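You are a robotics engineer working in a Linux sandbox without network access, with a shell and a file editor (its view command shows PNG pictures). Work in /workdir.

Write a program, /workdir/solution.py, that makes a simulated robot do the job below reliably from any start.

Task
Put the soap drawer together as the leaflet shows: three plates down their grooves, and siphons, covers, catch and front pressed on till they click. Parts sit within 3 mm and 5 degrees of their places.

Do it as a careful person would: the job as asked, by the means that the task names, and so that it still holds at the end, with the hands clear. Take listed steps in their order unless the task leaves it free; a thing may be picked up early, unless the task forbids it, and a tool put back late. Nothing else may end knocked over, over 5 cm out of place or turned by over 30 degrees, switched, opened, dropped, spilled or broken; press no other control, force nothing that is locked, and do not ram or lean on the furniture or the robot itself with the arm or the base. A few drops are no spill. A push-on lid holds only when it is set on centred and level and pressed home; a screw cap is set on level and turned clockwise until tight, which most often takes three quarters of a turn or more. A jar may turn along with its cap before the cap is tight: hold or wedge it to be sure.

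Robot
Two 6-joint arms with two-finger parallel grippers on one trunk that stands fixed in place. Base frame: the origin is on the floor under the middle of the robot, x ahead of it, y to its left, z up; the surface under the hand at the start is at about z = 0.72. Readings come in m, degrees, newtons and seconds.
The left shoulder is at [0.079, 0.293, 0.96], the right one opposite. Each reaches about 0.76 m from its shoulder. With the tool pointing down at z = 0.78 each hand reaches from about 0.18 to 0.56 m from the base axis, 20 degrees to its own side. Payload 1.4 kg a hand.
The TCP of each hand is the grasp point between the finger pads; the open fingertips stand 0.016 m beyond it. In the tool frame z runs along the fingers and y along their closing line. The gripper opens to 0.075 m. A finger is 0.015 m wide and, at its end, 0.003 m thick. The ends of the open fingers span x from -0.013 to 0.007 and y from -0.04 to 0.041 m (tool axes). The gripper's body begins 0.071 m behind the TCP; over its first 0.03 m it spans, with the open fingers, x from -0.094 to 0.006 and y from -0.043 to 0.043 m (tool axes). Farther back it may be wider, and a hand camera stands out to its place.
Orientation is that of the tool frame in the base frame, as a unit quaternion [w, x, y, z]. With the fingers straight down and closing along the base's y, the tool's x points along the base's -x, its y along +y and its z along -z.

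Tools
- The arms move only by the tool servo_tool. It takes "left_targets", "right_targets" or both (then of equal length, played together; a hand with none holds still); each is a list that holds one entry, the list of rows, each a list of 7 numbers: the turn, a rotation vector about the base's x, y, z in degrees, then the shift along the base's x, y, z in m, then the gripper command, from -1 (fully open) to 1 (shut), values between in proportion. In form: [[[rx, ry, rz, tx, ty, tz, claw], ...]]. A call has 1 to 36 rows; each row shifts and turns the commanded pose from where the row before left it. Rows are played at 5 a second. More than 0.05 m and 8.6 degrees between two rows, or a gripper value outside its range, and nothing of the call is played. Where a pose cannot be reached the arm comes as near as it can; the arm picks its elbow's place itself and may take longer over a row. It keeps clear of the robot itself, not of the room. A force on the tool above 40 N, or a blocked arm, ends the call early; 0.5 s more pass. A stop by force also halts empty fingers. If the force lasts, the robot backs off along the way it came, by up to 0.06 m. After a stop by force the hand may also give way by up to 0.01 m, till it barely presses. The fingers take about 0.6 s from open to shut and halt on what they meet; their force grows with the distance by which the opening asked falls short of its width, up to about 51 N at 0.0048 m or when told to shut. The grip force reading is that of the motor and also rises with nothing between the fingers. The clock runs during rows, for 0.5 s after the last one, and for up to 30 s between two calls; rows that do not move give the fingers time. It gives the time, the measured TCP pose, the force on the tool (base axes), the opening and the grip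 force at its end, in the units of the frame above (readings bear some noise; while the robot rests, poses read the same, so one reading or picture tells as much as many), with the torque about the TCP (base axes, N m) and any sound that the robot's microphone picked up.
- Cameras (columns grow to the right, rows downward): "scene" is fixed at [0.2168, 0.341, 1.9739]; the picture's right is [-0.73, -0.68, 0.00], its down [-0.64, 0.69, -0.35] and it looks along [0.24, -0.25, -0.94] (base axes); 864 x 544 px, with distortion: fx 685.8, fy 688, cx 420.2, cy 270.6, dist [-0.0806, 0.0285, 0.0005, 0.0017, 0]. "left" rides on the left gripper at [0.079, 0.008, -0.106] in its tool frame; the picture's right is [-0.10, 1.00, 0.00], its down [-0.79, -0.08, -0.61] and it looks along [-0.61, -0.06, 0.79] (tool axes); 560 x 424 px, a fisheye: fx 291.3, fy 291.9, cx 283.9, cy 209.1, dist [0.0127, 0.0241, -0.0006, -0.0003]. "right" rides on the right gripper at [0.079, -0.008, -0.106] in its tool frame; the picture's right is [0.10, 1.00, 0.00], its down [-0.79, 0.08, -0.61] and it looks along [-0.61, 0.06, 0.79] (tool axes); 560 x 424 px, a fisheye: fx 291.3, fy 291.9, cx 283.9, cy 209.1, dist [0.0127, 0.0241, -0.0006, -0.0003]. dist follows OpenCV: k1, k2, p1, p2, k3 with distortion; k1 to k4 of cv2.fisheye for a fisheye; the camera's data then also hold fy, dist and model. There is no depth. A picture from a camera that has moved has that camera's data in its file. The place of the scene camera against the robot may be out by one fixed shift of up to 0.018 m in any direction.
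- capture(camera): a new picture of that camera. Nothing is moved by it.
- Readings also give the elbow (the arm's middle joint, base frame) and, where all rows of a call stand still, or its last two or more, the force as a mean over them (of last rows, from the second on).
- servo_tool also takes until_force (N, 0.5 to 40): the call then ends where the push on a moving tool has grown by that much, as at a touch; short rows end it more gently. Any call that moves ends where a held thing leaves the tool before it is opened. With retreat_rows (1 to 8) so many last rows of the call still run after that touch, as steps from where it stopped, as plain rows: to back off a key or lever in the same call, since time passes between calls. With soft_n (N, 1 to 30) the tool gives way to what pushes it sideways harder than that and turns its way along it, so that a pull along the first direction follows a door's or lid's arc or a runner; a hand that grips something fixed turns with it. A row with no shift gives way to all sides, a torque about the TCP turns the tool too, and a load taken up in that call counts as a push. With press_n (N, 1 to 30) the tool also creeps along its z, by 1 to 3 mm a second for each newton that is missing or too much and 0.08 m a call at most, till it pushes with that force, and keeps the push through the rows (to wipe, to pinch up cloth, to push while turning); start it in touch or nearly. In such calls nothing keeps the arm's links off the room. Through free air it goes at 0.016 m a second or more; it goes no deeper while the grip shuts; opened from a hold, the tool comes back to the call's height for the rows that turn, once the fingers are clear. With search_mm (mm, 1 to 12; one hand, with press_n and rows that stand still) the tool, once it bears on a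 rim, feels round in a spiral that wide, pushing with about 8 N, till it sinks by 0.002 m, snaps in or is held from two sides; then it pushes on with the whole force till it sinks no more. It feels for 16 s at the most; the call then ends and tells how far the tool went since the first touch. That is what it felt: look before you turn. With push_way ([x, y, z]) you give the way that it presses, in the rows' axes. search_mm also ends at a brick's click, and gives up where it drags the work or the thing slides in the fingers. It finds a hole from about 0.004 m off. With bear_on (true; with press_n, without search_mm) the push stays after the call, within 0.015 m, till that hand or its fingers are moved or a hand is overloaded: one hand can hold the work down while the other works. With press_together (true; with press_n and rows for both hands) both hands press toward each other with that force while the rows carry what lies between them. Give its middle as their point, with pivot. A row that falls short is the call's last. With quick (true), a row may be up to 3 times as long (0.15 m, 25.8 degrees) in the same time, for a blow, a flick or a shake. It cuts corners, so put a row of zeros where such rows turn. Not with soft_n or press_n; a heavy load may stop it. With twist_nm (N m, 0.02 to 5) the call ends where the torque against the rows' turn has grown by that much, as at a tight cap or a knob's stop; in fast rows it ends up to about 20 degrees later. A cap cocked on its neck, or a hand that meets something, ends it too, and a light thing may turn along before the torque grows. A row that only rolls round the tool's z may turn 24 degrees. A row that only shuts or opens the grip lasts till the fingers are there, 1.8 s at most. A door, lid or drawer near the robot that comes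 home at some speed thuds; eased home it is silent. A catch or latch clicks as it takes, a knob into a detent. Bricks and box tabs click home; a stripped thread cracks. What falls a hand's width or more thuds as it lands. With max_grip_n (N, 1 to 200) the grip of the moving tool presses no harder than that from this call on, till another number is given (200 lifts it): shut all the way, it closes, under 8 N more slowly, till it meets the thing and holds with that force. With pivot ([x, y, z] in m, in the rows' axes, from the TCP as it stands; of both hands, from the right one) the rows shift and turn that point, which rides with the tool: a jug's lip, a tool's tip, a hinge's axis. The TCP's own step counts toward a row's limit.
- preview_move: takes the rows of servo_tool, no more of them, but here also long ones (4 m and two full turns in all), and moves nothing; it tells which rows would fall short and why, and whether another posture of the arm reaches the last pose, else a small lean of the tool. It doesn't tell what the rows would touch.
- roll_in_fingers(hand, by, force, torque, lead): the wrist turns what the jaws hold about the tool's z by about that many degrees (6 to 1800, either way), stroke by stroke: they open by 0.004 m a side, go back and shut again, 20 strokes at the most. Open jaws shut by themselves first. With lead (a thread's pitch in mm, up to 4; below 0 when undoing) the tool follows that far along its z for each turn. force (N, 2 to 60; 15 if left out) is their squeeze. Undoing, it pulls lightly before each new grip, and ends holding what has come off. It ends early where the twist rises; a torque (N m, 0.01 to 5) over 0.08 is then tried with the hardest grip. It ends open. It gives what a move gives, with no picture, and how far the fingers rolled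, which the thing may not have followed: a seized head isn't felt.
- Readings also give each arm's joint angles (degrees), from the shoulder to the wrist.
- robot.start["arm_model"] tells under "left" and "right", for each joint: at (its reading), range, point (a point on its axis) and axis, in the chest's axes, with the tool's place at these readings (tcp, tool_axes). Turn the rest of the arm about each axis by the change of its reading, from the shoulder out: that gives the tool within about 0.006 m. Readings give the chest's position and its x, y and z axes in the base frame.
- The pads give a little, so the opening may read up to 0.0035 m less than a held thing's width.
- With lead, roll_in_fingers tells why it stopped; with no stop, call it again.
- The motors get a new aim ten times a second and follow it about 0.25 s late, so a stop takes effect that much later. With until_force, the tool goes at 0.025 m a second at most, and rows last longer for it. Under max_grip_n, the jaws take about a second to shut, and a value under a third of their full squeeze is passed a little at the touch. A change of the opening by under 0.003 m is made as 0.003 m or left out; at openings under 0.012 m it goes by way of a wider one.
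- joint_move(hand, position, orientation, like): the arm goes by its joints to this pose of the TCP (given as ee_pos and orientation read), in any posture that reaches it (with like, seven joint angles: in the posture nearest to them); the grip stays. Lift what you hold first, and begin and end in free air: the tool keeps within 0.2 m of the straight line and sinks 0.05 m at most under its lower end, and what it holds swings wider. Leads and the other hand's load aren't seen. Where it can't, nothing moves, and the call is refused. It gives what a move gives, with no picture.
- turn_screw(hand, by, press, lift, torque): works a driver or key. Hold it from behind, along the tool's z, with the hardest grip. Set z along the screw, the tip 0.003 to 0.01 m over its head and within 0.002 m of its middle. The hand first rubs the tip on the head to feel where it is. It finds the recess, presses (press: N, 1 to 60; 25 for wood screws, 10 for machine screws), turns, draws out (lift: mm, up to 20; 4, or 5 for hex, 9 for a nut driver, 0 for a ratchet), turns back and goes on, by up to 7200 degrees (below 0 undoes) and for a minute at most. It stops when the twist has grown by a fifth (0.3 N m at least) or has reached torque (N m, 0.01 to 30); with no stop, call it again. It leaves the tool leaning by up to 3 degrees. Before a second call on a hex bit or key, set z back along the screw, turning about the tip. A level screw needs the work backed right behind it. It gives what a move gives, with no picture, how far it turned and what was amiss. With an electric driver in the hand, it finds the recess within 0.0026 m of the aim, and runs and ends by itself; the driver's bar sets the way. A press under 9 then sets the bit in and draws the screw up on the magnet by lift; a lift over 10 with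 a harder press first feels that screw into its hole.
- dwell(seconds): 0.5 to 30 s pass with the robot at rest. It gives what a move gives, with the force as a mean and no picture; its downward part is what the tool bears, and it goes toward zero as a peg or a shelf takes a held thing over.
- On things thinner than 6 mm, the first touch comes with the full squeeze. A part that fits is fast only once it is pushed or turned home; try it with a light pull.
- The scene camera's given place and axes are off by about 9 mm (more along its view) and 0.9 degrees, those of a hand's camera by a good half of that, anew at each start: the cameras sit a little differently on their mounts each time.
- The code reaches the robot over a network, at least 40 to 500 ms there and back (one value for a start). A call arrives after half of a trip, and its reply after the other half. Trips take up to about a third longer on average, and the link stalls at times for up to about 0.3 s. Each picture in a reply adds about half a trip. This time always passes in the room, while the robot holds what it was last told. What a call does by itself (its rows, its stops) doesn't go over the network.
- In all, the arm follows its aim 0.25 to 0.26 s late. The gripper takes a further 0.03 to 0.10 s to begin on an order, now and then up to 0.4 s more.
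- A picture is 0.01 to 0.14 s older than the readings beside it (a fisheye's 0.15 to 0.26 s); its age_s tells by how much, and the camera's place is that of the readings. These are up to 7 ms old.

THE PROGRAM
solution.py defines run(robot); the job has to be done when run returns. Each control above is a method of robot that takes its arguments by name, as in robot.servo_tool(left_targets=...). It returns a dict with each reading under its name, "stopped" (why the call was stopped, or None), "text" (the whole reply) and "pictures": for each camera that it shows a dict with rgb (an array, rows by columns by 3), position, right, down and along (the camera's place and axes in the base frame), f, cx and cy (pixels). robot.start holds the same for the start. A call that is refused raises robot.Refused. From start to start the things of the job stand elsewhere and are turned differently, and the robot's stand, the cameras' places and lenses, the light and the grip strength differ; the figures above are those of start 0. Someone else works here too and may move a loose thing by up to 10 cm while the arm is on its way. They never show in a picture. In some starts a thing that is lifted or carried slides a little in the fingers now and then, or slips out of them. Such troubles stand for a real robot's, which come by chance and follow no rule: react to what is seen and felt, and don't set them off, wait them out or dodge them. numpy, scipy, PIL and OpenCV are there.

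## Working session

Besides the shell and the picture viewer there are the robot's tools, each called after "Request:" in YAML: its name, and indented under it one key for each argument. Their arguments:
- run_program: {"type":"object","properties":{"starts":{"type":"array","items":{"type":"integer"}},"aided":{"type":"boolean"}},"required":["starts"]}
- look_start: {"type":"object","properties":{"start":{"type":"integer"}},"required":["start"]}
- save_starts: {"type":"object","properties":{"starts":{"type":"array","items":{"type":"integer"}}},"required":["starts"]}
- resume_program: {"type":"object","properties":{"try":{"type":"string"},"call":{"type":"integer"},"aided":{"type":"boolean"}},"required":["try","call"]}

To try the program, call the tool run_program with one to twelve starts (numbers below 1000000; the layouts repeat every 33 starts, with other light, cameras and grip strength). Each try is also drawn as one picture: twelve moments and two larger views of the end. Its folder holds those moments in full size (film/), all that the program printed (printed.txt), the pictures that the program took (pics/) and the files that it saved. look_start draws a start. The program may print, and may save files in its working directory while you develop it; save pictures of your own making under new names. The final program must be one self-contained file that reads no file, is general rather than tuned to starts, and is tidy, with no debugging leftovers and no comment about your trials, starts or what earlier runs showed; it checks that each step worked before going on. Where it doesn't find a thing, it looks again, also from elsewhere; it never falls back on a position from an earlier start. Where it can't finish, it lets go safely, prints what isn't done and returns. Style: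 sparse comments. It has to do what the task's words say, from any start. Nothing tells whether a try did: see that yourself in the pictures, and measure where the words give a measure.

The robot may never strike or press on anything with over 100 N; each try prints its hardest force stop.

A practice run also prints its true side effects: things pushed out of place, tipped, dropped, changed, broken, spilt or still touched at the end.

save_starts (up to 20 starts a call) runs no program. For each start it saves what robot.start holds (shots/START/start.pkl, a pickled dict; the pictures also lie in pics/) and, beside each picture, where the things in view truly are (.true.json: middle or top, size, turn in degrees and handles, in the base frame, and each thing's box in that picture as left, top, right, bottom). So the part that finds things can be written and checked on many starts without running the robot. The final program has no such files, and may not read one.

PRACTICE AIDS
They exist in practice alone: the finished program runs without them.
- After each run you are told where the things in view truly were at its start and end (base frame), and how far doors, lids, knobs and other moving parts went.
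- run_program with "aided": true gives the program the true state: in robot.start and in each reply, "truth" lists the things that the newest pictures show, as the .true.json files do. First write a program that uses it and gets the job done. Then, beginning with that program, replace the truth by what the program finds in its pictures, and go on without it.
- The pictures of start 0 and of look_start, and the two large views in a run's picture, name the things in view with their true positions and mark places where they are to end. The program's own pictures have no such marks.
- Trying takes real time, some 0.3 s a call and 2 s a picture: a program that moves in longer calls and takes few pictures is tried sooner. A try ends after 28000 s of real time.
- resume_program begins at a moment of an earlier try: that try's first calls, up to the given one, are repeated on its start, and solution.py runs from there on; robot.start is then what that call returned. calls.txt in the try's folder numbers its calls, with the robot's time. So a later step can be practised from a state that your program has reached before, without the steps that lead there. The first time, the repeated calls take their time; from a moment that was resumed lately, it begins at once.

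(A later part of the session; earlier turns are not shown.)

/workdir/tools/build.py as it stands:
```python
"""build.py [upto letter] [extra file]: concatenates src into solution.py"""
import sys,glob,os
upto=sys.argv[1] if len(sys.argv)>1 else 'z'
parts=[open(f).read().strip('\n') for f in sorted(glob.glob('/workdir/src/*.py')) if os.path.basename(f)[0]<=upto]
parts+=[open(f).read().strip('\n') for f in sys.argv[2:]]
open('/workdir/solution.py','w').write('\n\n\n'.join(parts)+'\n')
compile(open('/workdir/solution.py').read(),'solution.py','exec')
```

```bash
cd /workdir; sed -n 1,620p solution.py
```

```text
"""Puts the soap drawer together.

Models of the parts are matched to the pictures. The drawer is brought to where both hands reach it, each part is led
into its seat by sight and pressed till it clicks, and the drawer is put back on the board.
"""
import itertools
from collections import namedtuple

import cv2
import numpy as np
from scipy.linalg import block_diag
from scipy.optimize import least_squares
from scipy.spatial import ConvexHull
from scipy.spatial.transform import Rotation

EX, EY, EZ = np.eye(3)


def unit(v):
    v = np.asarray(v, float)
    return v / np.maximum(np.linalg.norm(v, axis=-1, keepdims=True), 1e-12)


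def rot(axis, degrees):
    return Rotation.from_rotvec(np.multiply.outer(np.radians(degrees), unit(axis))).as_matrix()


def exp_rot(v):
    return Rotation.from_rotvec(v).as_matrix()


def log_rot(R):
    return Rotation.from_matrix(R).as_rotvec()


def facing(z):
    """Axes whose third points this way."""
    z = unit(z)
    x = unit(np.cross(np.eye(3)[np.abs(z).argmin()], z))
    return np.stack([x, np.cross(z, x), z], 1)


def pose(R=np.eye(3), p=(0, 0, 0)):
    R, p = np.asarray(R, float), np.asarray(p, float)
    T = np.zeros(np.broadcast_shapes(R.shape[:-2], p.shape[:-1]) + (4, 4))
    T[..., :3, :3], T[..., :3, 3], T[..., 3, 3] = R, p, 1
    return T


def inv(T):
    Rt = np.swapaxes(T[..., :3, :3], -1, -2)
    return pose(Rt, -(Rt @ T[..., :3, 3:])[..., 0])


def apply(T, points):
    """Points (n, 3) or (3,) through one pose or a stack of poses."""
    points = np.asarray(points, float)
    if points.ndim == 1:
        return T[..., :3, :3] @ points + T[..., :3, 3]
    return points @ np.swapaxes(T[..., :3, :3], -1, -2) + T[..., None, :3, 3]


def shifted(T, by):
    return pose(T[..., :3, :3], T[..., :3, 3] + by)


def gap(A, B):
    """Distance (m) and angle (degrees) between poses."""
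    trace = np.einsum('...ij,...ij->...', A[..., :3, :3], B[..., :3, :3])
    return np.linalg.norm(A[..., :3, 3] - B[..., :3, 3], axis=-1), np.degrees(np.arccos(np.clip((trace - 1) / 2, -1, 1)))


def heading(T):
    return np.degrees(np.arctan2(T[1, 0], T[0, 0]))


def blend(A, B, s):
    turn = log_rot(B[:3, :3] @ A[:3, :3].T)
    return pose(exp_rot(np.multiply.outer(s, turn)) @ A[:3, :3], A[:3, 3] + np.multiply.outer(s, B[:3, 3] - A[:3, 3]))


def wrap(degrees):
    return (degrees + 180) % 360 - 180


def nudged(T, twist):
    return pose(exp_rot(twist[:3]) @ T[:3, :3], T[:3, 3] + twist[3:])


def twist_between(A, B):
    return np.r_[log_rot(B[:3, :3] @ A[:3, :3].T), B[:3, 3] - A[:3, 3]]


def doubt(degrees, millimetres):
    """The covariance of a twist, from its spreads."""
    return np.diag(np.r_[np.radians(degrees) * np.ones(3), np.ones(3) * millimetres / 1000] ** 2)


class Frame:
    """A pose with its covariance, both against the frame that it rides on, if any."""

    def __init__(self, local=None, parent=None):
        self.local, self.parent, self.cov = local, parent, doubt(0.1, 0.1)

    @property
    def T(self):
        return self.local if self.parent is None else self.parent.T @ self.local

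    @T.setter
    def T(self, T):
        self.local = T if self.parent is None else inv(self.parent.T) @ T

    def attach(self, parent):
        T, self.parent = self.T, parent
        self.T = T

    def loosen(self, degrees, millimetres, centre=None):
        """Adds doubt, for turns about a point of the parent frame."""
        lever = np.eye(6)
        if centre is not None:
            lever[3:, :3] = np.cross(np.eye(3), self.local[:3, 3] - centre).T
        self.cov = self.cov + lever @ doubt(degrees, millimetres) @ lever.T

    def chain(self):
        return [self] + (self.parent.chain() if self.parent else [])


class Kinematics:
    """Closed-form kinematics of one arm: a turning base, three parallel hinges and a two-axis wrist."""

    def __init__(self, model, chest):
        keep = [0, 1, 3, 4, 5, 6]
        self.at = np.array(model['at'])[keep]
        self.range = np.array(model['range'])[keep] + [3, -3]
        self.point = np.array(model['point'])[keep] + chest
        self.axis = unit(np.array(model['axis'])[keep])
        self.tool = pose(Rotation.from_matrix(np.array(model['tool_axes']).T).as_matrix(), np.array(model['tcp']) + chest)
        P, A = self.point, self.axis
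        wrist = P[4] + A[4] * ((P[5] - P[4]) @ A[4])
        self.wrist = apply(inv(self.tool), wrist)
        self.shoulder = np.linalg.norm((P[1] - P[0])[:2]), P[1][2]
        self.links = [np.linalg.norm(b - a) for a, b in ((P[1], P[2]), (P[2], P[3]), (P[3], wrist))]
        self.zero = self._angles(self.tool)[0]
        self.sign = np.sign(wrap(self._angles(self.forward(self.at + 1))[0] - self.zero))

    def forward(self, q):
        T = np.eye(4)
        for point, axis, turn in zip(self.point, self.axis, np.moveaxis(q - self.at, -1, 0)):
            R = rot(axis, turn)
            T = T @ pose(R, point - R @ point)
        return T @ self.tool

    def _angles(self, T):
        upper, fore, short = self.links
        x, z = T[..., :3, 0], T[..., :3, 2]
        wrist = apply(T, self.wrist)
        out = unit((wrist - self.point[0]) * [1, 1, 0])
        side = np.cross(EZ, out)
        dot = lambda a, b: (a * b).sum(-1)
        link = unit(z - side * dot(z, side)[..., None])
        hinge = wrist - short * link
        r, h = dot(hinge - self.point[0], out) - self.shoulder[0], hinge[..., 2] - self.shoulder[1]
        d = np.hypot(r, h)
        lift = np.arctan2(h, r) + np.arccos(np.clip((upper ** 2 + d ** 2 - fore ** 2) / (2 * upper * d), -1, 1))
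        bend = np.arccos(np.clip((d ** 2 - upper ** 2 - fore ** 2) / (2 * upper * fore), -1, 1))
        pitch = np.arctan2(dot(link, out), -link[..., 2])
        pin = np.cross(side, link)
        angles = np.stack([np.arctan2(out[..., 1], out[..., 0]), lift, bend, pitch - lift + bend,
                           np.arcsin(np.clip(dot(z, side), -1, 1)), np.arctan2(dot(np.cross(pin, x), z), dot(pin, x))], -1)
        elbow = (self.point[0] * [1, 1, 0] + out * (self.shoulder[0] + upper * np.cos(lift))[..., None]
                 + EZ * (self.shoulder[1] + upper * np.sin(lift))[..., None])
        return np.degrees(angles), upper + fore - d, np.stack([elbow, hinge, wrist], -2)

    def solve(self, T, offset=np.zeros(6)):
        """Joint angles, room to the nearest limit (degrees, below 0 if out of reach) and the arm's bends."""
        angles, slack, bends = self._angles(T)
        middle = self.range.mean(1)
        q = middle + wrap(self.at + self.sign * (angles - self.zero) - middle)
        room = np.minimum(q - offset - self.range[:, 0], self.range[:, 1] - q + offset).min(-1)
        bend = angles[..., 2] - max(0, self.sign[2] * offset[2])
        return q, np.minimum(room, np.where(slack > 0, bend, 1000 * slack) - 8), bends


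def box(x0, x1, y0, y1, z0, z1):
    return np.array(list(itertools.product((x0, x1), (y0, y1), (z0, z1))), float)


def rounded(x0, x1, y0, y1, z0, z1, radius):
    core = box(x0 + radius, x1 - radius, y0 + radius, y1 - radius, z0 + radius, z1 - radius)
    bulges = np.full((3, 3), 0.27) + 0.73 * np.eye(3), np.full((3, 3), 0.73) - 0.46 * np.eye(3)
    return np.vstack([core + radius * np.sign(core - core.mean(0)) * b for b in np.vstack(bulges)])


def cylinder(radius, z0, z1, x=0, y=0, sides=24):
    a = np.arange(sides) * 2 * np.pi / sides
    return np.array([(x + radius * np.cos(t), y + radius * np.sin(t), z) for z in (z0, z1) for t in a])


def prism(outline, y0, y1):
    return np.array([(x, y, z) for y in (y0, y1) for x, z in outline], float)


class Shape:
    """A union of convex pieces, given by their corners in millimetres, with points along its edges."""

    def __init__(self, pieces, step=2.0, holes=()):
        self.pieces = [np.asarray(p, float) / 1000 for p in pieces]
        self.corners, self.step = np.vstack(self.pieces), step / 1000
        self.low, self.high = self.corners.min(0), self.corners.max(0)
        self.middle, self.radius = (self.low + self.high) / 2, np.linalg.norm(self.high - self.low) / 2
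        planes, rows, count = [], [], 0
        for piece in self.pieces:
            hull = ConvexHull(piece)
            planes.append(np.unique(hull.equations.round(7), axis=0))
            for f, (simplex, others) in enumerate(zip(hull.simplices, hull.neighbors)):
                for k, g in enumerate(others):
                    m, n = hull.equations[f, :3], hull.equations[g, :3]
                    if f < g and m @ n < 0.9999:
                        i, j = np.delete(simplex, k)
                        if np.cross(m, n) @ (piece[j] - piece[i]) < 0:
                            i, j = j, i
                        parts = max(1, round(np.linalg.norm(piece[j] - piece[i]) * 1000 / step))
                        rows += [(count + i, count + j, (s + 0.5) / parts, *m, *n) for s in range(parts)]
            count += len(piece)
        self.planes = np.vstack(planes).astype(np.float32)
        self.first = np.cumsum([0] + [len(p) for p in planes[:-1]])
        rows = np.array(rows)
        a, b, m, n = self.corners[rows[:, 0].astype(int)], self.corners[rows[:, 1].astype(int)], rows[:, 3:6], rows[:, 6:9]
        points, along = a + rows[:, 2:3] * (b - a), unit(b - a)
        probes = (m + 0.3 * np.cross(m, along), n - 0.3 * np.cross(n, along), unit(m + n))
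        free = np.all([self.distance(points + 1e-4 * p) > 0 for p in probes], axis=0)
        self.points, self.along, self.faces = points[free], along[free], np.stack([m, n], 1)[free]
        self.solid = len(self.points)
        out = cylinder(1, 0, 0, sides=36)[:36]
        self.holes = [(radius * out + [x, 0, top]) / 1000 for x, radius, _, top in holes]
        for x, radius, *ends in holes:
            for z, face in zip(ends, (-EZ, EZ)):
                self.points = np.vstack([self.points, (radius * out + [x, 0, z]) / 1000])
                self.along = np.vstack([self.along, np.cross(face, -out)])
                self.faces = np.vstack([self.faces, np.stack([0 * out + face, -out], 1)])

    def distance(self, points):
        heights = self.planes[:, :3] @ points.T.astype(np.float32) + self.planes[:, 3:]
        return np.min([h.max(0) for h in np.split(heights, self.first[1:])], axis=0)

    def hit(self, origin, rays):
        """The multiple of each ray at which it first enters the shape."""
        out = np.full(len(rays), np.inf)
        way = self.middle - origin
        ahead = rays @ way
        near = np.maximum(ahead, 0) ** 2 > (way @ way - self.radius ** 2) * (rays * rays).sum(1)
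        if near.any():
            rate = self.planes[:, :3] @ rays[near].T.astype(np.float32) + np.float32(1e-12)
            t = -(self.planes[:, :3] @ origin.astype(np.float32) + self.planes[:, 3])[:, None] / rate
            enter = np.array([e.max(0) for e in np.split(np.where(rate < 0, t, 0), self.first[1:])])
            leave = np.array([e.min(0) for e in np.split(np.where(rate > 0, t, 1e9), self.first[1:])])
            out[near] = np.where(enter < leave, enter, np.inf).min(0)
        return out


def drawer_pieces():
    pieces = [box(-95, 95, -66, 66, 0, 3), box(-1.5, 1.5, -66, -9, 0, 48), box(95, 115, 13, 41, 0, 36),
              np.vstack([box(102.7, 109.3, 21.8, 32.2, 36, 48), box(104.4, 107.6, 23.5, 30.5, 36, 50)])]
    pieces += [box(-95, 95, y - 1.5, y + 1.5, 0, 48) for y in (-64.5, -9.5, 64.5)]
    pieces += [box(x - 1.5, x + 1.5, -66, 66, 0, 48) for x in (-93.5, 93.5)]
    pieces += [np.vstack([cylinder(5, 0, 36, x, -37), cylinder(3.6, 0, 37.5, x, -37)]) for x in POSTS]
    for x, s, y in itertools.product(GROOVES, (-1, 1), (-8, 58)):
        pieces.append(prism([(x + s * d, z) for d, z in ((1.9, 0), (5.5, 0), (5.5, 46), (4.6, 46), (1.9, 43.3))], y, y + 5))
    for y in (-42, 42):
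        pieces += [box(-102, -99, y - 8, y + 8, 0, 43), box(-102, -95, y - 2.5, y + 2.5, 0, 43)]
    return pieces


def front_pieces():
    pieces = [rounded(-4.8, 5, -76, 76, 0, 68, 2), rounded(-16.7, -12.5, -40, 40, 0, 24, 1.2), box(-16, -4.8, -40, 40, 0, 5)]
    for y, s in itertools.product((-42, 42), (-1, 1)):
        pieces += [box(5, 12, y + 9 * s, y + 12 * s, 0, 46), box(9, 12, y + 3.6 * s, y + 12 * s, 0, 46)]
    return pieces


def plate_shape(gap, legs):
    pieces = [box(-1.6, 1.6, -35, 35, gap, 44), rounded(-2.4, 2.4, -13.8, 13.8, 43, 64, 1)]
    return Shape(pieces + [box(-1.6, 1.6, y - half, y + half, 0, gap + 1) for y, half in legs])


# Millimetres. Every part's axes are those of the drawer once it is home: x to the back, y to the left, z up.
GROOVES, POSTS = (-34, 18, 70), (-26.5, 66.5)
DRAWER = Shape(drawer_pieces(), 3)
BOARD = Shape([box(-156, 156, -326, 326, -0.3, 0.5)], 8)
PLATE = plate_shape(0, [])
GATE = plate_shape(5.4, [(-31, 4), (31, 4)])
COMB = plate_shape(32, [(-31, 4), (31, 4)] + [(y, 1.6) for y in range(-21, 22, 7)])
COVER = Shape([box(-45.8, 45.8, -27.5, 27.5, 5.7, 9), rounded(-3.9, 1.1, -13, 13, 7, 25, 1)]
              + [np.vstack([box(-44, 44, 23 * s, 25.8 * s, 2.5, 5.7), box(-44, 44, 23 * s, 24 * s, 0, 5.7)]) for s in (-1, 1)],
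              holes=[(20, 10, 5.7, 9), (-24, 13, 5.7, 9)])
SIPHON = Shape([np.vstack([cylinder(8.55, 0, 55.2), cylinder(7, 0, 57)]),
                np.vstack([cylinder(13.1, 33.6, 34.8), cylinder(8, 32.2, 36.2)])], 1.5)
CATCH = Shape([prism([(7.45, 0), (-7.45, 0), (-7.45, 31.2), (-4, 31.2), (7.45, 21.6)], -9.45, 9.45)], 1)
FRONT = Shape(front_pieces(), 2.5)
RACK = Shape([box(2.3 * s, 8.5 * s, -38, 38, 0, 12) for s in (-1, 1)], 4)
PEG = Shape([cylinder(4.6, 0, 12.8)])
RACKS, PEGS = ((-71.5, -149.7), (-71.5, -261.7), (-14.5, -204.7)), ((-9.5, 140), (-9.5, 202))
SLAB = Shape([box(-160, 160, -330, 330, -50, 0)], 100)
LEAFLET = Shape([box(185, 400, -300, 300, 0, 280)], 100)
LAUNDRY = Shape([box(-130, 200, -650, -385, 0, 100)], 100)


def white_balance(picture):
    """Gains that take out a camera's colour cast, judged by the green of the board."""
    small = cv2.resize(np.asarray(picture['rgb'], np.float32), None, fx=0.25, fy=0.25, interpolation=cv2.INTER_AREA)
    h, s, v = np.moveaxis(cv2.cvtColor(small, cv2.COLOR_RGB2HSV), -1, 0)
    green = small[(h > 75) & (h < 150) & (s > 0.2) & (s < 0.5) & (v > 20) & (v < 140)]
    if len(green) < 150:
        return np.ones(3)
    return np.clip(np.array([0.7, 1, 0.765]) / np.median(green / green[:, 1:2], axis=0), 0.75, 1.35)


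class View(Frame):
    """One picture of a hand's camera, with its fisheye lens and its pose."""

    def __init__(self, picture, gain=1):
        self.rgb = np.float32(gain) * np.asarray(picture['rgb'], np.float32)
        self.size = np.array(self.rgb.shape[1::-1])
        self.focal = np.array([picture['f'], picture['fy']])
        self.centre = np.array([picture['cx'], picture['cy']])
        self.dist = np.array(picture['dist'], float)
        axes = np.stack([picture['right'], picture['down'], picture['along']], 1)
        super().__init__(pose(Rotation.from_matrix(axes).as_matrix(), picture['position']))
        self.robot = []

    def lens(self, p):
        k = self.dist
        r = np.maximum(np.hypot(p[..., 0], p[..., 1]), 1e-9)
        t = np.minimum(np.arctan2(r, p[..., 2]), 1.7)
        s = t * t
        xy = p[..., :2] * (t * (1 + s * (k[0] + s * (k[1] + s * (k[2] + s * k[3])))) / r)[..., None]
        return xy * self.focal + self.centre

    def project(self, points):
        T = self.T
        return self.lens((points - T[:3, 3]) @ T[:3, :3])

    def rays(self, pixels):
        xy = ((np.asarray(pixels, float) - self.centre) / self.focal).reshape(-1, 1, 2)
        xy = cv2.fisheye.undistortPoints(xy, np.eye(3), self.dist).reshape(-1, 2)
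        return unit(np.c_[xy, np.ones(len(xy))]) @ self.T[:3, :3].T

    def on_level(self, pixels, z):
        rays = self.rays(pixels)
        return self.T[:3, 3] + rays * ((z - self.T[2, 3]) / np.minimum(rays[:, 2:], -1e-3))

    def inside(self, pixels, border=3):
        return ((pixels >= border) & (pixels <= self.size - 1 - border)).all(-1)


def sample(image, pixels):
    grid = pixels.reshape(len(pixels), -1, 2).astype(np.float32)
    values = cv2.remap(image, grid, None, cv2.INTER_LINEAR, borderMode=cv2.BORDER_REPLICATE)
    return values.reshape(pixels.shape[:-1] + image.shape[2:])


# Hue, its half range, lowest and highest saturation, lowest and highest brightness.
COLOURS = {
    'red': (1, 11, 0.5, 2, 20, 999), 'orange': (22, 9, 0.64, 2, 20, 999), 'yellow': (55, 17, 0.42, 2, 30, 999),
    'teal': (168, 15, 0.33, 2, 15, 999), 'blue': (218, 16, 0.4, 2, 15, 999), 'pink': (316, 44, 0.09, 0.6, 45, 999),
    'green': (133, 22, 0.16, 0.6, 12, 190), 'white': (0, 200, -1, 0.17, 55, 999), 'grey': (0, 200, -1, 0.2, 15, 145),
    'wood': (34, 16, 0.22, 0.8, 20, 999)}


def likeness(rgb, colour, glare=1):
    """How well colours (0 to 255) match a named one, from 0 to 1. With glare, paler and brighter ones pass too."""
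    hue, spread, s0, s1, v0, v1 = COLOURS[colour]
    if colour == 'grey':
        # The divider is bluish where it is bright, and the table is not.
        v1 = v1 * np.interp(rgb[..., 2] / (rgb[..., 0] + 1), [0.88, 0.97, 1.03], [0.6, 1, 1.4])
    s0, v1 = s0 / glare, v1 * glare ** 0.6
    hsv = cv2.cvtColor(np.ascontiguousarray(rgb, np.float32).reshape(-1, 1, 3), cv2.COLOR_RGB2HSV).reshape(rgb.shape)
    h, s, v = np.moveaxis(hsv, -1, 0)
    margins = (spread - np.abs(wrap(h - hue))) / 8, (s - s0) / 0.12, (s1 - s) / 0.12, (v - v0) / 16, (v1 - v) / 30
    return np.clip(np.min(margins, axis=0) + 0.5, 0, 1)


class Body(Frame):
    def __init__(self, name, shape, colour, local=None, parent=None):
        super().__init__(local, parent)
        self.name, self.shape, self.colour = name, shape, colour
        self.astray = False

    def frozen(self):
        return Body(self.name, self.shape, self.colour, self.T)

    def hit(self, origin, rays):
        T = self.T
        return self.shape.hit((origin - T[:3, 3]) @ T[:3, :3], rays @ T[:3, :3])

    def distance(self, points):
        """Distance of points from the body; from afar, that from its bounding box."""
        local = apply(inv(self.T), points)
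        d = np.linalg.norm(np.maximum(np.maximum(self.shape.low - local, local - self.shape.high), 0), axis=1)
        near = d < 0.02
        if near.any():
            exact = self.shape.distance(local[near])
            d[near] = np.where(d[near] > 0, np.maximum(d[near], exact), exact)
        return d

    @property
    def middle(self):
        return apply(self.T, self.shape.middle)


class Edges:
    """The edge points of a body that a view should show, and where the picture has them."""

    def __init__(self, view, body, others=(), most=600):
        self.view, self.body = view, body
        shape, R, eye = body.shape, body.T[:3, :3], view.T[:3, 3]
        points = apply(body.T, shape.points)
        facing = np.einsum('nkj,nj->nk', shape.faces @ R.T, unit(eye - points))
        contour = facing.prod(1) < 0
        sharp = (shape.faces[:, 0] * shape.faces[:, 1]).sum(1) < 0.8
        index = np.flatnonzero((contour | (sharp & (facing.min(1) > 0.15))) & view.inside(view.project(points)))
        stride = len(index) // (2 * most) + 1
        index = index[::stride]
        rays = points[index] + 2e-4 * shape.faces[index].sum(1) @ R.T - eye
        for other in [body] + [o for o in others if o is not body]:
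            clear = other.hit(eye, rays) > 1 - (0 if other is body else 0.002 / np.linalg.norm(rays, axis=1))
            index, rays = index[clear], rays[clear]
        self.index, points = index, points[index]
        self.weight = np.zeros(len(index))
        if not len(index):
            return
        self.found = pixels = view.project(points)
        tangent = (view.project(points + 1e-4 * shape.along[index] @ R.T) - pixels) * shape.step / 1e-4
        self.length = np.linalg.norm(tangent, axis=1) * stride
        self.normal = unit(tangent)[:, ::-1] * [-1, 1] * np.where(facing[index, :1] > facing[index, 1:], 1, -1)
        beyond = np.isinf(body.hit(eye, view.rays(pixels + 1.5 * self.normal)))
        self.outline = contour[index] & (beyond | (index >= shape.solid))
        height = np.where(facing[index] > 0, shape.faces[index] @ R[2], 0)
        upper = (height[:, 0] - height[:, 1]) * np.sign(facing[index, 0] - facing[index, 1])
        self.lit = np.where(np.abs(upper) > 0.7, np.sign(upper), 0) * (shape is not BOARD)
        # White shows against a pale table by its bright top faces, any other colour by its outline.
        self.plain = self.lit != 0 if body.colour == 'white' else self.outline

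    def search(self, reach):
        """Looks along each normal, which points away from the face seen best, for the likeliest edge."""
        if not len(self.index):
            return self
        pixels = self.view.project(apply(self.body.T, self.body.shape.points[self.index]))
        offsets = np.arange(-reach - 2, reach + 2.1, 0.5)
        grid = pixels[:, None] + offsets[:, None] * self.normal[:, None]
        side = (self.normal[:, ::-1] * [-1, 1])[:, None]
        rgb = sum(sample(self.view.rgb, grid + s * side) for s in (-1, 0, 1)) / 3
        like = likeness(rgb, self.body.colour)
        loose = np.maximum(like, 0.6 * likeness(rgb, self.body.colour, glare=2))
        inner, outer = np.maximum(loose[:, :-8], loose[:, 2:-6]), like[:, 8:]
        if self.body.colour == 'grey':
            blue = rgb[..., 2] / (rgb[..., 1] + 5)
            outer = outer * np.clip(1 - (blue[:, :-8] - blue[:, 8:]) / 0.1, 0, 1)
        step = rgb[:, 2:-4] - rgb[:, 4:-2]
        size = np.linalg.norm(step, axis=2)
        before, here, after = size[:, :-2], size[:, 1:-1], size[:, 2:]
        strength = here ** 2 / (here ** 2 + (6 + 0.12 * rgb[:, 4:-4].max(2)) ** 2)
        shading = np.where(step[:, 1:-1].sum(2) * self.lit[:, None] < 0, 0.1, np.where(self.lit, 0.8, 0.4)[:, None])
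        merit = strength * np.where(self.outline[:, None], inner * (1 - 0.8 * outer), shading * np.minimum(inner, outer))
        if self.body.colour == 'white':
            merit[self.plain] = (strength * shading * np.where(self.lit[:, None] > 0, inner, outer))[self.plain]
        merit *= (here >= before) & (here > after)
        best = np.arange(len(pixels)), (merit * np.exp(-0.7 * (offsets[4:-4] / reach) ** 2)).argmax(1)
        fraction = (after[best] - before[best]) / np.maximum(2 * (2 * here[best] - before[best] - after[best]), 1e-6)
        self.found = pixels + self.normal * (offsets[4:-4][best[1]] + 0.5 * np.clip(fraction, -1, 1))[:, None]
        self.weight, self.reach = merit[best], reach
        return self

    def residuals(self, frees=()):
        """Misses in pixels, and how they change with the twist of each free frame."""
        points = apply(self.body.T, self.body.shape.points[self.index])
        miss = ((self.view.project(points + 1e-5 * np.eye(4, 3)[:, None]) - self.found) * self.normal).sum(-1)
        slope, J = (miss[:3] - miss[3]).T / 1e-5, np.zeros((len(points), 6 * len(frees)))
        for k, frame in enumerate(frees):
            sign = (frame in self.body.chain()) - (frame in self.view.chain())
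            if sign:
                axes = sign * (frame.parent.T[:3, :3] if frame.parent else np.eye(3))
                J[:, 6 * k:6 * k + 6] = np.c_[np.cross(points - frame.T[:3, 3], slope) @ axes, slope @ axes]
        return miss[3], J


Match = namedtuple('Match', 'share due')


def fit(frees, views, bodies, reaches, others=(), guesses=None):
    """Moves the free frames, each within its covariance, till the bodies' edges lie on those in the pictures."""
    starts = [f.local for f in frees]
    for frame, local in (guesses or {}).items():
        frame.local = local
    prior = block_diag(*[f.cov for f in frees])
    stiffness = np.linalg.inv(prior)
    for reach in reaches:
        groups = [Edges(v, b, [*bodies, *others, *v.robot]) for v in views for b in bodies]
        groups = [e for e in groups if len(e.index)]
        for e in groups:
            J = e.residuals(frees)[1]
            e.search(min(reach, 3 + int(3 * np.sqrt((J @ prior * J).sum(1).max()))))
        for _ in range(3):
            H, g = stiffness.copy(), stiffness @ np.concatenate([twist_between(s, f.local) for s, f in zip(starts, frees)])
            for e in groups:
                miss, J = e.residuals(frees)
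                w = e.weight * np.where(e.plain | (e.reach < 6), 1, 0.1) / (1 + (2 * miss / e.reach) ** 2) ** 2
                w *= np.minimum(e.length / 8, 1) / (0.3 + 0.08 * reach) ** 2
                H += J.T @ (J * w[:, None])
                g += J.T @ (w * miss)
            for f, step in zip(frees, np.linalg.solve(H, -g).reshape(-1, 6)):
                f.local = nudged(f.local, step)
    cov = np.linalg.inv(H)
    for k, f in enumerate(frees):
        f.cov = cov[6 * k:6 * k + 6, 6 * k:6 * k + 6]
    return groups


def match(groups, bodies=None):
    """How many edge points should show plainly, and the share of them that do."""
    groups = [e for e in groups if bodies is None or e.body in bodies]
    met = [((np.abs(e.residuals()[0]) < 1.2) & (e.weight > 0.1))[e.outline | (e.lit != 0)] for e in groups]
    met = np.concatenate(met + [[False]])
    return Match(met.mean(), len(met))


def best_turn(view, bodies):
    """The pose of a view, turned by up to some degrees, in which the bodies' outlines best enclose their colours."""
    grid = itertools.product(np.arange(-11, 11.1), np.arange(-11, 11.1), np.arange(-8, 8.1, 2))
    turns = exp_rot(np.radians(list(grid)))
    score = -1e-3 * np.linalg.norm(turns - np.eye(3), axis=(1, 2))
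    for body in bodies:
        e = Edges(view, body, bodies + view.robot, 150)
        if len(e.index) and e.outline.any():
            pixels, normal = view.project(apply(body.T, body.shape.points[e.index[e.outline]])), e.normal[e.outline]
            like = cv2.GaussianBlur(likeness(view.rgb, body.colour), (0, 0), 2)
            for side in (-1, 1):
                rays = view.rays(pixels + 3 * side * normal) @ view.T[:3, :3]
                score -= side * sample(like, view.lens(rays @ turns)).sum(1)
    return view.T @ pose(turns[score.argmax()])


def finger(side):
    sections = [box(back, 6.8, side * inner, side * outer, z, z) for z, back, inner, outer in (
        (16, -4, 0, 3), (-2, -23, 0, 6), (-16, -40, 1, 10), (-30, -58, 2, 16), (-44, -92, 3, 22), (-62, -94, 3, 25))]
    return Shape([np.vstack(pair) for pair in zip(sections, sections[1:])], 3)


def thinned(points):
    """Fewer points, the sparser the farther they are from the fingertips."""
    kept = []
    for p in points[np.argsort(-points[:, 2], kind='stable')]:
        if not kept or np.linalg.norm(np.array(kept) - p, axis=1).min() > min(0.002 + 0.2 * (0.016 - p[2]), 0.018):
            kept.append(p)
    return np.array(kept)


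FINGERS = finger(1), finger(-1)
PALM = Shape([box(-94, 7, -45, 45, -88, -58), cylinder(31, -230, -85, -44, sides=8), box(-98, -70, -18, 18, -115, -85),
              np.vstack([box(-15, -15, -8, 8, -125, -110), box(85, 85, -8, 8, -135, -120)])], 6)
CAMERA = Shape([box(-15, 15, -15, 15, -30, -2)], 15)
BERTH = Shape([box(-120, 33, -71, 71, -115, -45), cylinder(65, -260, -85, -44, sides=8), box(-15, 110, -35, 35, -160, -90)], 100)
STAND = [Shape([piece], 100)
         for piece in (box(-200, 182, -420, 420, 700, 872), *(cylinder(85, 800, 975, 60, y, 8) for y in (-300, 300)))]
LIMB = Shape([cylinder(42, -30, 290, sides=8)], 100)
FINGER_POINTS = thinned(np.vstack([FINGERS[0].corners, FINGERS[0].points]))
PALM_POINTS = thinned(np.vstack([PALM.corners, PALM.points]))
DOWN = np.diag([-1.0, 1, -1])
TIP, PADS = EZ * 0.016, EZ * 0.008
WIDE = 0.075
STIFFNESS = np.array([250, 240, 200, 16, 16, 20])


class Trouble(Exception):
    """A step didn't work; the job looks again and goes on from what it finds."""


class Arm(Frame):
    """One arm, as its tool's true frame: a Kalman filter learns from pictures how that differs from the readings."""

    # Joint offsets (degrees), the twist of the base, sag of the three hinges (degrees a metre), a passing twist of the tool.
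    SPREAD = np.r_[1.5, 2, 2.5, 4, 3, 4, 0.008, 0.008, 0.015, 0.025, 0.025, 0.012, [2.5] * 3, [0.007] * 3, [0.0018] * 3]

    def __init__(self, link, name):
        super().__init__()
        self.link, self.name = link, name
        self.side = 1 if name == 'left' else -1
        self.kin = Kinematics(link.state['arm_model'][name], np.array(link.state['chest position']))
        self.camera = inv(self.read) @ View(link.state['pictures'][name]).T
        self.home = pose(rot(EZ, 50 * self.side) @ DOWN, (0.22, 0.54 * self.side, 0.94))
        self.gain = np.ones(3)
        self.error, self.error_cov = np.zeros(21), np.diag(self.SPREAD ** 2)
        self.seen_at = self.kin.solve(self.read)[0]
        self.order, self.opening = self.read, WIDE
        self.touched, self.grip = False, None
        self.local = self.read

    @property
    def read(self):
        w, x, y, z = self.link.state[self.name + '_orientation']
        return pose(Rotation.from_quat([x, y, z, w]).as_matrix(), self.link.state[self.name + '_ee_pos'])

    @property
    def width(self):
        return self.link.state[self.name + '_grip_width']

    @property
    def force(self):
        return np.array(self.link.state[self.name + '_contact_force'])

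    @property
    def other(self):
        return next(arm for arm in self.link.arms if arm is not self)

    def _fade(self, q):
        return np.r_[np.ones(15), np.full(6, np.exp(-np.linalg.norm(q - self.seen_at) / 60))]

    def _model(self, read, errors):
        q, _, bends = self.kin.solve(read)
        out = np.linalg.norm((np.vstack([self.kin.point[0], bends]) - self.kin.point[0])[:, :2], axis=1)
```

```bash
cd /workdir/tools; time OMP_NUM_THREADS=1 python3 dry.py 31 9 2>&1 | tail -30; cd ..; python3 tools/build.py z; sed -n 620,960p solution.py
```

```text
31 dra:r58/23 com:r28/23 r28/23 div:r28/8 r28/8 gat:r28/8 r28/8 sip:r17/38 l17/47 l17/15 sip:l17/16 l17/68 cov:l5/8 l5/8 cov:l5/8 l5/8 cat:l15/0 l15/0 fro:r68/17 l10/61 l10/8 dra:r58/23 | 1803 rows 202 calls 181 pics 31s
9 dra:r58/23 com:r28/30 r28/30 div:r28/8 r28/8 gat:r28/23 r28/23 sip:r17/46 l17/51 l17/15 sip:l17/29 l17/53 cov:l5/8 l5/8 cov:l5/30 l5/30 cat:l19/45 r19/60 r19/8 fro:r10/8 r10/8 dra:r58/23 | 1850 rows 207 calls 181 pics 36s
        out = np.linalg.norm((np.vstack([self.kin.point[0], bends]) - self.kin.point[0])[:, :2], axis=1)
        offsets = errors[:, :6].copy()
        offsets[:, 1:4] += errors[:, 12:15] * (out[3] - out[:3] - [0.4, 0.25, 0]) * [3, 3, 8]
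        T = pose(exp_rot(errors[:, 6:9]), errors[:, 9:12]) @ self.kin.forward(q + offsets) @ inv(self.kin.forward(q)) @ read
        return pose(exp_rot(errors[:, 15:18]) @ T[:, :3, :3], T[:, :3, 3] + errors[:, 18:])

    def true(self, read):
        return self._model(read, (self.error * self._fade(self.kin.solve(read)[0]))[None])[0]

    @property
    def base(self):
        return nudged(np.eye(4), self.error[6:12])

    def aim(self, T):
        """The reading at which the tool truly is at T."""
        read = T
        for _ in range(5):
            read = read @ inv(self.true(read)) @ T
        return read

    def solve(self, T):
        return self.kin.solve(inv(self.base) @ T, self.error[:6])

    def expect(self):
        """Sets the tool's pose and covariance as they are before a picture is matched."""
        q = self.kin.solve(self.read)[0]
        fade = self._fade(q)
        self.error = self.error * fade
        self.error_cov = self.error_cov * np.outer(fade, fade) + np.diag(self.SPREAD ** 2 * (1 - fade ** 2))
        self.error_cov[15:, 15:] += doubt(0.2, 1.2) + self.touched * doubt(1, 3)
        self.seen_at, self.touched = q, False
        tools = self._model(self.read, self.error + np.eye(22, 21) * self.SPREAD * 0.01)
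        self.slope = np.array([twist_between(tools[-1], T) for T in tools[:-1]]).T / (self.SPREAD * 0.01)
        self.local, self.cov = tools[-1], self.slope @ self.error_cov @ self.slope.T

    def learn(self):
        before = self.slope @ self.error_cov @ self.slope.T
        gain = self.error_cov @ self.slope.T @ np.linalg.inv(before)
        for _ in range(3):
            self.error = self.error + gain @ twist_between(self.true(self.read), self.local)
        self.error_cov = self.error_cov - gain @ (before - self.cov) @ gain.T

    def hand(self, frame, width):
        fingers = [Body('finger', f, None, pose(p=EY * s * width / 2), frame) for f, s in zip(FINGERS, (1, -1))]
        return fingers + [Body('palm', PALM, None, np.eye(4), frame), Body('camera', CAMERA, None, self.camera, frame)]

    def limbs(self, T):
        joints = [self.kin.point[1], *self.solve(T)[2][:2]]
        return [Body('limb', LIMB, None, pose(facing(b - a), a)) for a, b in zip(joints, joints[1:])]

    def bodies(self):
        return self.hand(self, self.width) + self.limbs(self.T)

    def points(self, width):
        """Points on the hand in the tool's frame, for one opening or several, and the room that each should be given."""
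        one = FINGER_POINTS + np.multiply.outer(width, EY / 2)[..., None, :]
        rest = np.vstack([PALM_POINTS, apply(self.camera, CAMERA.points), apply(self.camera, CAMERA.corners)])
        room = 0.0012 + 0.05 * np.linalg.norm(np.vstack([FINGER_POINTS, FINGER_POINTS, rest]) - TIP, axis=1)
        return np.concatenate([one, one * [1, -1, 1], np.broadcast_to(rest, one.shape[:-2] + rest.shape)], -2), room

    def forearm(self, T):
        bends = self.solve(T)[2]
        s = np.linspace(0, 1, 6)[:, None]
        return np.concatenate([bends[..., :1, :] * (1 - s) + bends[..., 1:2, :] * s, bends[..., 2:, :]], -2)

    def play(self, orders):
        """Leads the commanded pose through these poses, one a row, and tells whether it got there."""
        orders = np.concatenate([self.order[None], orders])
        turns = np.degrees(log_rot(orders[1:, :3, :3] @ np.swapaxes(orders[:-1, :3, :3], 1, 2)))
        rows = np.c_[turns, np.diff(orders[:, :3, 3], axis=0), np.full(len(turns), 1 - 2 * self.opening / WIDE)]
        self.order = orders[-1]
        for some in np.array_split(rows, (len(rows) + 35) // 36):
            reply = self.link.call('servo_tool', **{self.name + '_targets': [some.tolist()]})
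            if reply['stopped'] or 'out of reach' in reply['text']:
                self.order = self.read
                return False
        return True

    def steer(self, order, step=0.01):
        distance, angle = gap(self.order, order)
        rows = int(max(distance / step, angle / 4)) + 1
        return self.play(blend(self.order, order, np.arange(1, rows + 1) / rows))

    def nudge(self, T, share=1.0, step=0.004):
        """Moves the command by what the tool lacks of T, which also takes up sag and friction."""
        return self.steer(nudged(self.order, share * twist_between(self.read, self.aim(T))), step)

    def push(self, order, force):
        """Winds up the soft joints so that the tool, which rests on something at this command, pushes by that much more."""
        q = self.kin.solve(order)[0]
        tools = self.kin.forward(q + 0.01 * np.eye(7, 6))
        torques = (tools[:6, :3, 3] - tools[6, :3, 3]) @ force / np.radians(0.01)
        self.touched = True
        return self.steer(self.kin.forward(q + np.degrees(torques / STIFFNESS)) @ inv(tools[6]) @ order, 0.004)

    def lower(self, depth):
        """Sinks by this much at most, till the load rests."""
        for _ in range(round(depth / 0.004)):
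            height = self.read[2, 3]
            self.steer(shifted(self.order, -EZ * 0.004))
            if height - self.read[2, 3] < 0.002:
                break

    def route(self, waypoints):
        """Commanded poses, a row apart, as the joints turn evenly from waypoint to waypoint."""
        stops = [self.kin.solve(read)[0] for read in [self.order] + [self.aim(T) for T in waypoints]]
        stops = np.clip(stops, *self.kin.range.T)
        q = np.vstack([np.linspace(a, b, 40) for a, b in zip(stops, stops[1:])])
        dense = self.kin.forward(q)
        distance, angle = gap(dense[1:], dense[:-1])
        effort = np.r_[0, np.cumsum(np.maximum(distance / 0.025, angle / 5) + 1e-6)]
        s = np.linspace(0, 1, int(effort[-1]) + 3)[1:]
        return self.kin.forward(np.stack([np.interp(s * s * (3 - 2 * s) * effort[-1], effort, column) for column in q.T], 1))

    def set_opening(self, opening):
        if opening != self.opening:
            self.opening = opening
            self.play(np.array([self.order] * 2))

    def view(self):
        view = View(self.link.picture(self.name), self.gain)
        view.local, view.parent = self.camera, self
        view.robot = self.bodies() + self.other.bodies()
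        return view

    def calibrate(self):
        """Finds the camera's true place on the hand from the fingertips, seen against the bare table."""
        tips, seen = [], []
        for opening in (0.025, WIDE):
            self.set_opening(opening)
            self.link.call('dwell', seconds=0.5)
            view = self.view()
            view.parent = None
            pair = np.array([TIP + [0.0065, s * (self.width / 2 + 0.0017), 0] for s in (-1, 1)])
            left, top = (view.project(pair).min(0) - 40).astype(int)
            right, bottom = (view.project(pair).max(0) + 40).astype(int)
            grey = view.rgb[top:bottom, left:right].mean(2)
            labels = cv2.connectedComponents(np.uint8(grey < 0.6 * np.median(grey)))[1]
            blobs = [np.argwhere(labels == k)[:, ::-1] for k in set(labels[-1]) - {0}]
            blobs = [b for b in blobs if len(b) > 30]
            if len(blobs) != 2:
                return False
            seen += sorted((left + b[b[:, 1] <= b[0, 1] + 1, 0].mean(), top + b[0, 1] - 0.3) for b in blobs)
            tips += list(pair)
        best = least_squares(lambda shift: (view.project(np.array(tips) - shift / 1000) - seen).ravel(), np.zeros(3))
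        if np.abs(best.fun).max() > 1.5:
            return False
        self.camera = shifted(self.camera, best.x / 1000)
        return True


class Link:
    """The robot, and the readings that it gave last."""

    def __init__(self, robot, on_click):
        self.robot, self.state, self.on_click = robot, dict(robot.start), on_click
        self.arms = [Arm(self, 'left'), Arm(self, 'right')]

    def call(self, tool, **arguments):
        try:
            reply = getattr(self.robot, tool)(**arguments)
        except self.robot.Refused as refusal:
            raise Trouble(f'{tool} was refused: {refusal}') from None
        self.state.update(reply)
        for arm in self.arms:
            arm.local = arm.true(arm.read)
        if any(line.startswith('heard') and ('snap' in line or 'click' in line) for line in reply['text'].splitlines()):
            self.on_click()
        return reply

    def picture(self, camera):
        return self.call('capture', camera=camera)['pictures'][camera]


TABLE, BOARD_TOP, RIM = 0.72, 0.728, 0.048
TAKING, LEAVING = 0.016, 0.008
TILTS = np.arange(-180, 180, 7.5)
Grasp = namedtuple('Grasp', 'pose width cost')


def opening_for(width, spare=TAKING):
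    return np.minimum(width + spare, WIDE)


def poses_round(axis, point, depth):
    """Poses of the tool that close along an axis on a point, which lies so far beyond the TCP (mm)."""
    z = np.tile(rot(axis, TILTS) @ (EX if axis[2] else -EZ), (2, 1))
    y = np.repeat([axis, -axis], len(TILTS), axis=0)
    return pose(np.stack([np.cross(y, z), y, z], -1), np.array(point) / 1000) @ pose(p=-EZ * depth / 1000)


class Kind:
    """A shape with its grasps, the ways that it can lie, and the heights (mm) at which it enters its seat and may be let go.

    A pinch is an axis to close along, a point (mm), the width there (mm) and a cost.
    A skim is a pinch of a plate that lies flat, in which the fingertips end before they reach its far face.
    A twin is an axis and its height (mm), a half turn about which leaves the shape looking much the same.
    """

    def __init__(self, shape, pinches, rests, travel, engaged, spins=1, twins=(), skims=()):
        self.shape, self.travel, self.engaged = shape, travel / 1000, engaged / 1000
        self.spins = pose(rot(EZ, np.arange(spins) * 180 / spins))
        self.twins = [pose(rot(axis, 180), 2 * EZ * height / 1000) for axis, height in twins]
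        self.rests = [rot(axis, tilt) for axis, tilts in rests for tilt in tilts]
        sets = [(poses_round(axis, point, depth), width / 1000, cost + extra)
                for axis, point, width, cost in pinches for depth, extra in ((5, 0), (8, 0.2), (11.5, 1))]
        for (axis, point, width, cost), R, short in itertools.product(skims, self.rests, (0.2, 0.8, 1.4)):
            grasps = poses_round(axis, point, 14)
            grasps = grasps[grasps[:, :3, 2] @ R[2] < -0.85]
            rise = (shape.corners @ R[2]).min() + short / 1000 - (apply(grasps, FINGERS[0].corners) @ R[2]).min(1)
            sets.append((pose(p=np.outer(rise, R[2])) @ grasps, width / 1000, cost + 6 * short))
        found = [(T, width, cost) for grasps, width, cost in sets for T in grasps[self.admits(grasps, width)]]
        self.grasps = Grasp(*map(np.array, zip(*found)))

    def admits(self, grasps, width):
        """In which grasps nothing of the part but the pinched faces touches the hand."""
        local = apply(inv(grasps), self.shape.points[::len(self.shape.points) // 700 + 1])
        beside = np.abs(local[..., 1]) - width / 2
        blade = local * [1, 0, 1] + EY * 0.003
        in_blade = FINGERS[0].distance(blade.reshape(-1, 3)).reshape(beside.shape) < 0.0015
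        in_palm = PALM.distance(local.reshape(-1, 3)).reshape(beside.shape) < 0.005
        return ~((in_blade & (beside > 0.0004) & (beside < 0.025)) | in_palm).any(1)

    def lean(self, T):
        """By how many degrees a pose leans from the nearest way to lie."""
        if self.shape is SIPHON:
            T = T @ pose(rot(EZ, np.degrees(np.arctan2(-T[2, 1], -T[2, 0]))))
        return np.degrees(min(np.linalg.norm(R[2] - T[2, :3]) for R in self.rests))

    def grasp(self, index):
        return Grasp(*(field[index] for field in self.grasps))

    def like(self, grasp, reach):
        distance, angle = gap(self.grasps.pose, grasp.pose)
        return (distance < reach) & (angle < 20)

    def discourage(self, grasp):
        self.grasps.cost[self.like(grasp, 0.003)] += 0.7


class Part(Body):
    def __init__(self, name, kind, colour, seat=(0, 0, 0), shape=None):
        super().__init__(name, shape or kind.shape, colour)
        self.kind, self.seat = kind, pose(p=np.array(seat) / 1000)
        self.snaps, self.clicked, self.grip_cost, self.misses = kind.shape is not PLATE, False, 0, 0


def make_drawer():
    return Part('drawer', Kind(DRAWER, [(EY, (x, -37, 39), 58, 0) for x in (-15, -8, -1)], [(EY, (0,))], 0, 0), 'white')


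def make_parts():
    """The parts in the leaflet's order, each with its place in the drawer (mm)."""
    plate = Kind(PLATE, [(EY, (0, 0, 57), 27.6, 0), (EX, (0, 0, 56), 5, 0.2)]
                 + [(EX, (0, y, z), 3.2, 0.5) for y in (-30, 30) for z in (8, 38)],
                 [(EY, (-89, 89))], 45, 12, skims=[(EY, (0, 0, 55), 27.6, 2)] + [(EZ, (0, y, 22), 44, 4) for y in (-30, 30)])
    siphon = Kind(SIPHON, [(EY, (0, 0, z), 17, 0) for z in (9, 20, 50)],
                  [(EY, (0, 82, 102, 180))], 30.5, 14, 24, [(EY, 28.5), (EY, 34.2)])
    cover = Kind(COVER, [(EY, (-1.5, 0, 20), 26, 0), (EX, (-1.5, 0, 20), 5, 0.2)]
                 + [(EY, (x, 0, 8), 55, 0.5) for x in (-32, 32)] + [(EZ, (x, 0, 7.4), 3.3, 0.8) for x in (-41, 39)]
                 + [(EZ, (x, y, 4.5), 9, 2) for x in (-34, 34) for y in (-23, 23)],
                 [(EY, (0, 160, -160)), (EX, (132, -132))], 16.5, 0, twins=[(EZ, 0), (EX, 7.35), (EY, 7.35)])
    catch = Kind(CATCH, [(EY, (x, 0, z), 18.9, abs(x) / 10) for x in (-3, 0, 3) for z in (7, 13, 20)]
                 + [(EY, (-2, 0, 24), 18.9, 0.4), (EX, (0, 0, 16), 14.9, 0.3), (EX, (0, 0, 7), 14.9, 0.3)],
                 [(EY, (0, 90, 140, -90)), (EX, (90, -90))], 14, 4)
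    front = Kind(FRONT, [(EX, (0, 0, 60), 10, 0)] + [(EX, (0, y, z), 10, 2) for y in (-67, 67) for z in (20, 38, 56)]
                 + [(EZ, (x, y, 34), 68, 2 + abs(y) / 60) for x in (-3, 0, 3) for y in (-62, -30, 0, 30, 62)],
                 [(EY, (0, 90, -105, -90))], 50, 20)
    return [Part('orange lint comb', plate, 'orange', (GROOVES[2], 27.5, 3), COMB),
            Part('grey divider', plate, 'grey', (GROOVES[1], 27.5, 3)),
            Part('blue liquid gate', plate, 'blue', (GROOVES[0], 27.5, 3), GATE),
            Part('back siphon', siphon, 'blue', (POSTS[1], -37, 7)),
            Part('front siphon', siphon, 'blue', (POSTS[0], -37, 7)),
            Part('yellow cover', cover, 'yellow', (POSTS[1] - 20, -37, 42)),
            Part('pink cover', cover, 'pink', (POSTS[0] - 20, -37, 42)),
            Part('red catch', catch, 'red', (106, 27, 36)),
            Part('teal front', front, 'teal', (-108.5, 0, 0))]


LEANS = [rot(EY, tilt) @ rot(EZ, spin) for tilt in range(10, 180, 20)
         for spin in np.linspace(0, 360, 4 * round(5 * np.sin(np.radians(tilt))), endpoint=False)]
Find = namedtuple('Find', 'merit share T')


def likeliest(finds):
    return max(filter(None, finds), key=lambda find: find.merit, default=None)


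def alike(other, body):
    return other is not body and other.colour in (None, body.colour, body.colour.replace('grey', 'white'))


class Patch:
    """A picture's surroundings of a point: 1 where a body's colour shows, -1 where not, 0 where that tells nothing."""

    def __init__(self, view, body, point, others):
        self.shape, eye = body.shape, view.T[:3, 3]
        self.T, self.range = pose(facing(point - eye), eye), np.linalg.norm(point - eye)
        self.cell = self.shape.radius / 20
        self.half = 38 + int(0.02 / self.cell)
        grid = np.mgrid[-self.half:self.half + 1, -self.half:self.half + 1].T.reshape(-1, 2)
        rays = np.c_[grid * self.cell, np.full(len(grid), self.range)] @ self.T[:3, :3].T
        pixels = view.project(eye + rays)
        evidence = view.inside(pixels) * (sum(likeness(sample(view.rgb, pixels), body.colour, glare) for glare in (1, 1.5)) - 1)
        for other in [*others, *view.robot]:
            if other is not body:
                beyond = (other.hit(eye, rays) - 1) * self.range / self.shape.radius
                evidence[beyond < np.where(evidence < 0, 1, 1e9 if alike(other, body) else -1)] = 0
        self.evidence = np.float32(evidence).reshape(2 * self.half + 1, -1)

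    def cells(self, points):
        local = apply(inv(self.T), points)
        return local[:, :2] / local[:, 2:] * self.range / self.cell

    def silhouette(self, T, half):
        mask = np.zeros((6 * half + 3,) * 2, np.float32)
        for value, pieces in ((1, self.shape.pieces), (0, self.shape.holes)):
            for piece in pieces:
                corners = np.int32(16 * (3 * (self.cells(apply(T, piece)) + half) + 1))
                cv2.fillConvexPoly(mask, cv2.convexHull(corners), value, shift=4)
        return cv2.resize(mask, (2 * half + 1,) * 2, interpolation=cv2.INTER_AREA)

    def best(self, R):
        """The score of the shape, so turned, at its best place, and the ray to its middle there."""
        mask = self.silhouette(pose(R, apply(self.T, EZ * self.range) - R @ self.shape.middle), 24)
        _, score, _, at = cv2.minMaxLoc(cv2.matchTemplate(self.evidence, mask, cv2.TM_CCORR))
        return score, unit(self.T[:3, :3] @ np.r_[(np.array(at) + 24 - self.half) * self.cell, self.range])

    def score(self, T):
        """The evidence within the shape's outline, and the most that it could be."""
        inside = self.silhouette(T, self.half) * self.evidence
        return inside.sum(), np.abs(inside).sum()


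def board_round_green(view):
    """The pose at which the board encloses the green in a view, which may itself be tilted by some degrees."""
    pixels = np.mgrid[4:view.size[0]:8, 4:view.size[1]:8].reshape(2, -1).T
    eye, rays = view.T[:3, 3], view.rays(pixels)
    plain = np.all([np.isinf(body.hit(eye, rays)) for body in view.robot], 0) & (rays[:, 2] < -0.3)
    green, rays, height = likeness(sample(view.rgb, pixels[plain]), 'green'), rays[plain], eye[2] - BOARD_TOP
    middle = view.on_level([green @ pixels[plain] / (green.sum() + 1)], BOARD_TOP)[0]
real	1m9.005s
user	1m4.369s
sys	0m4.611s
```

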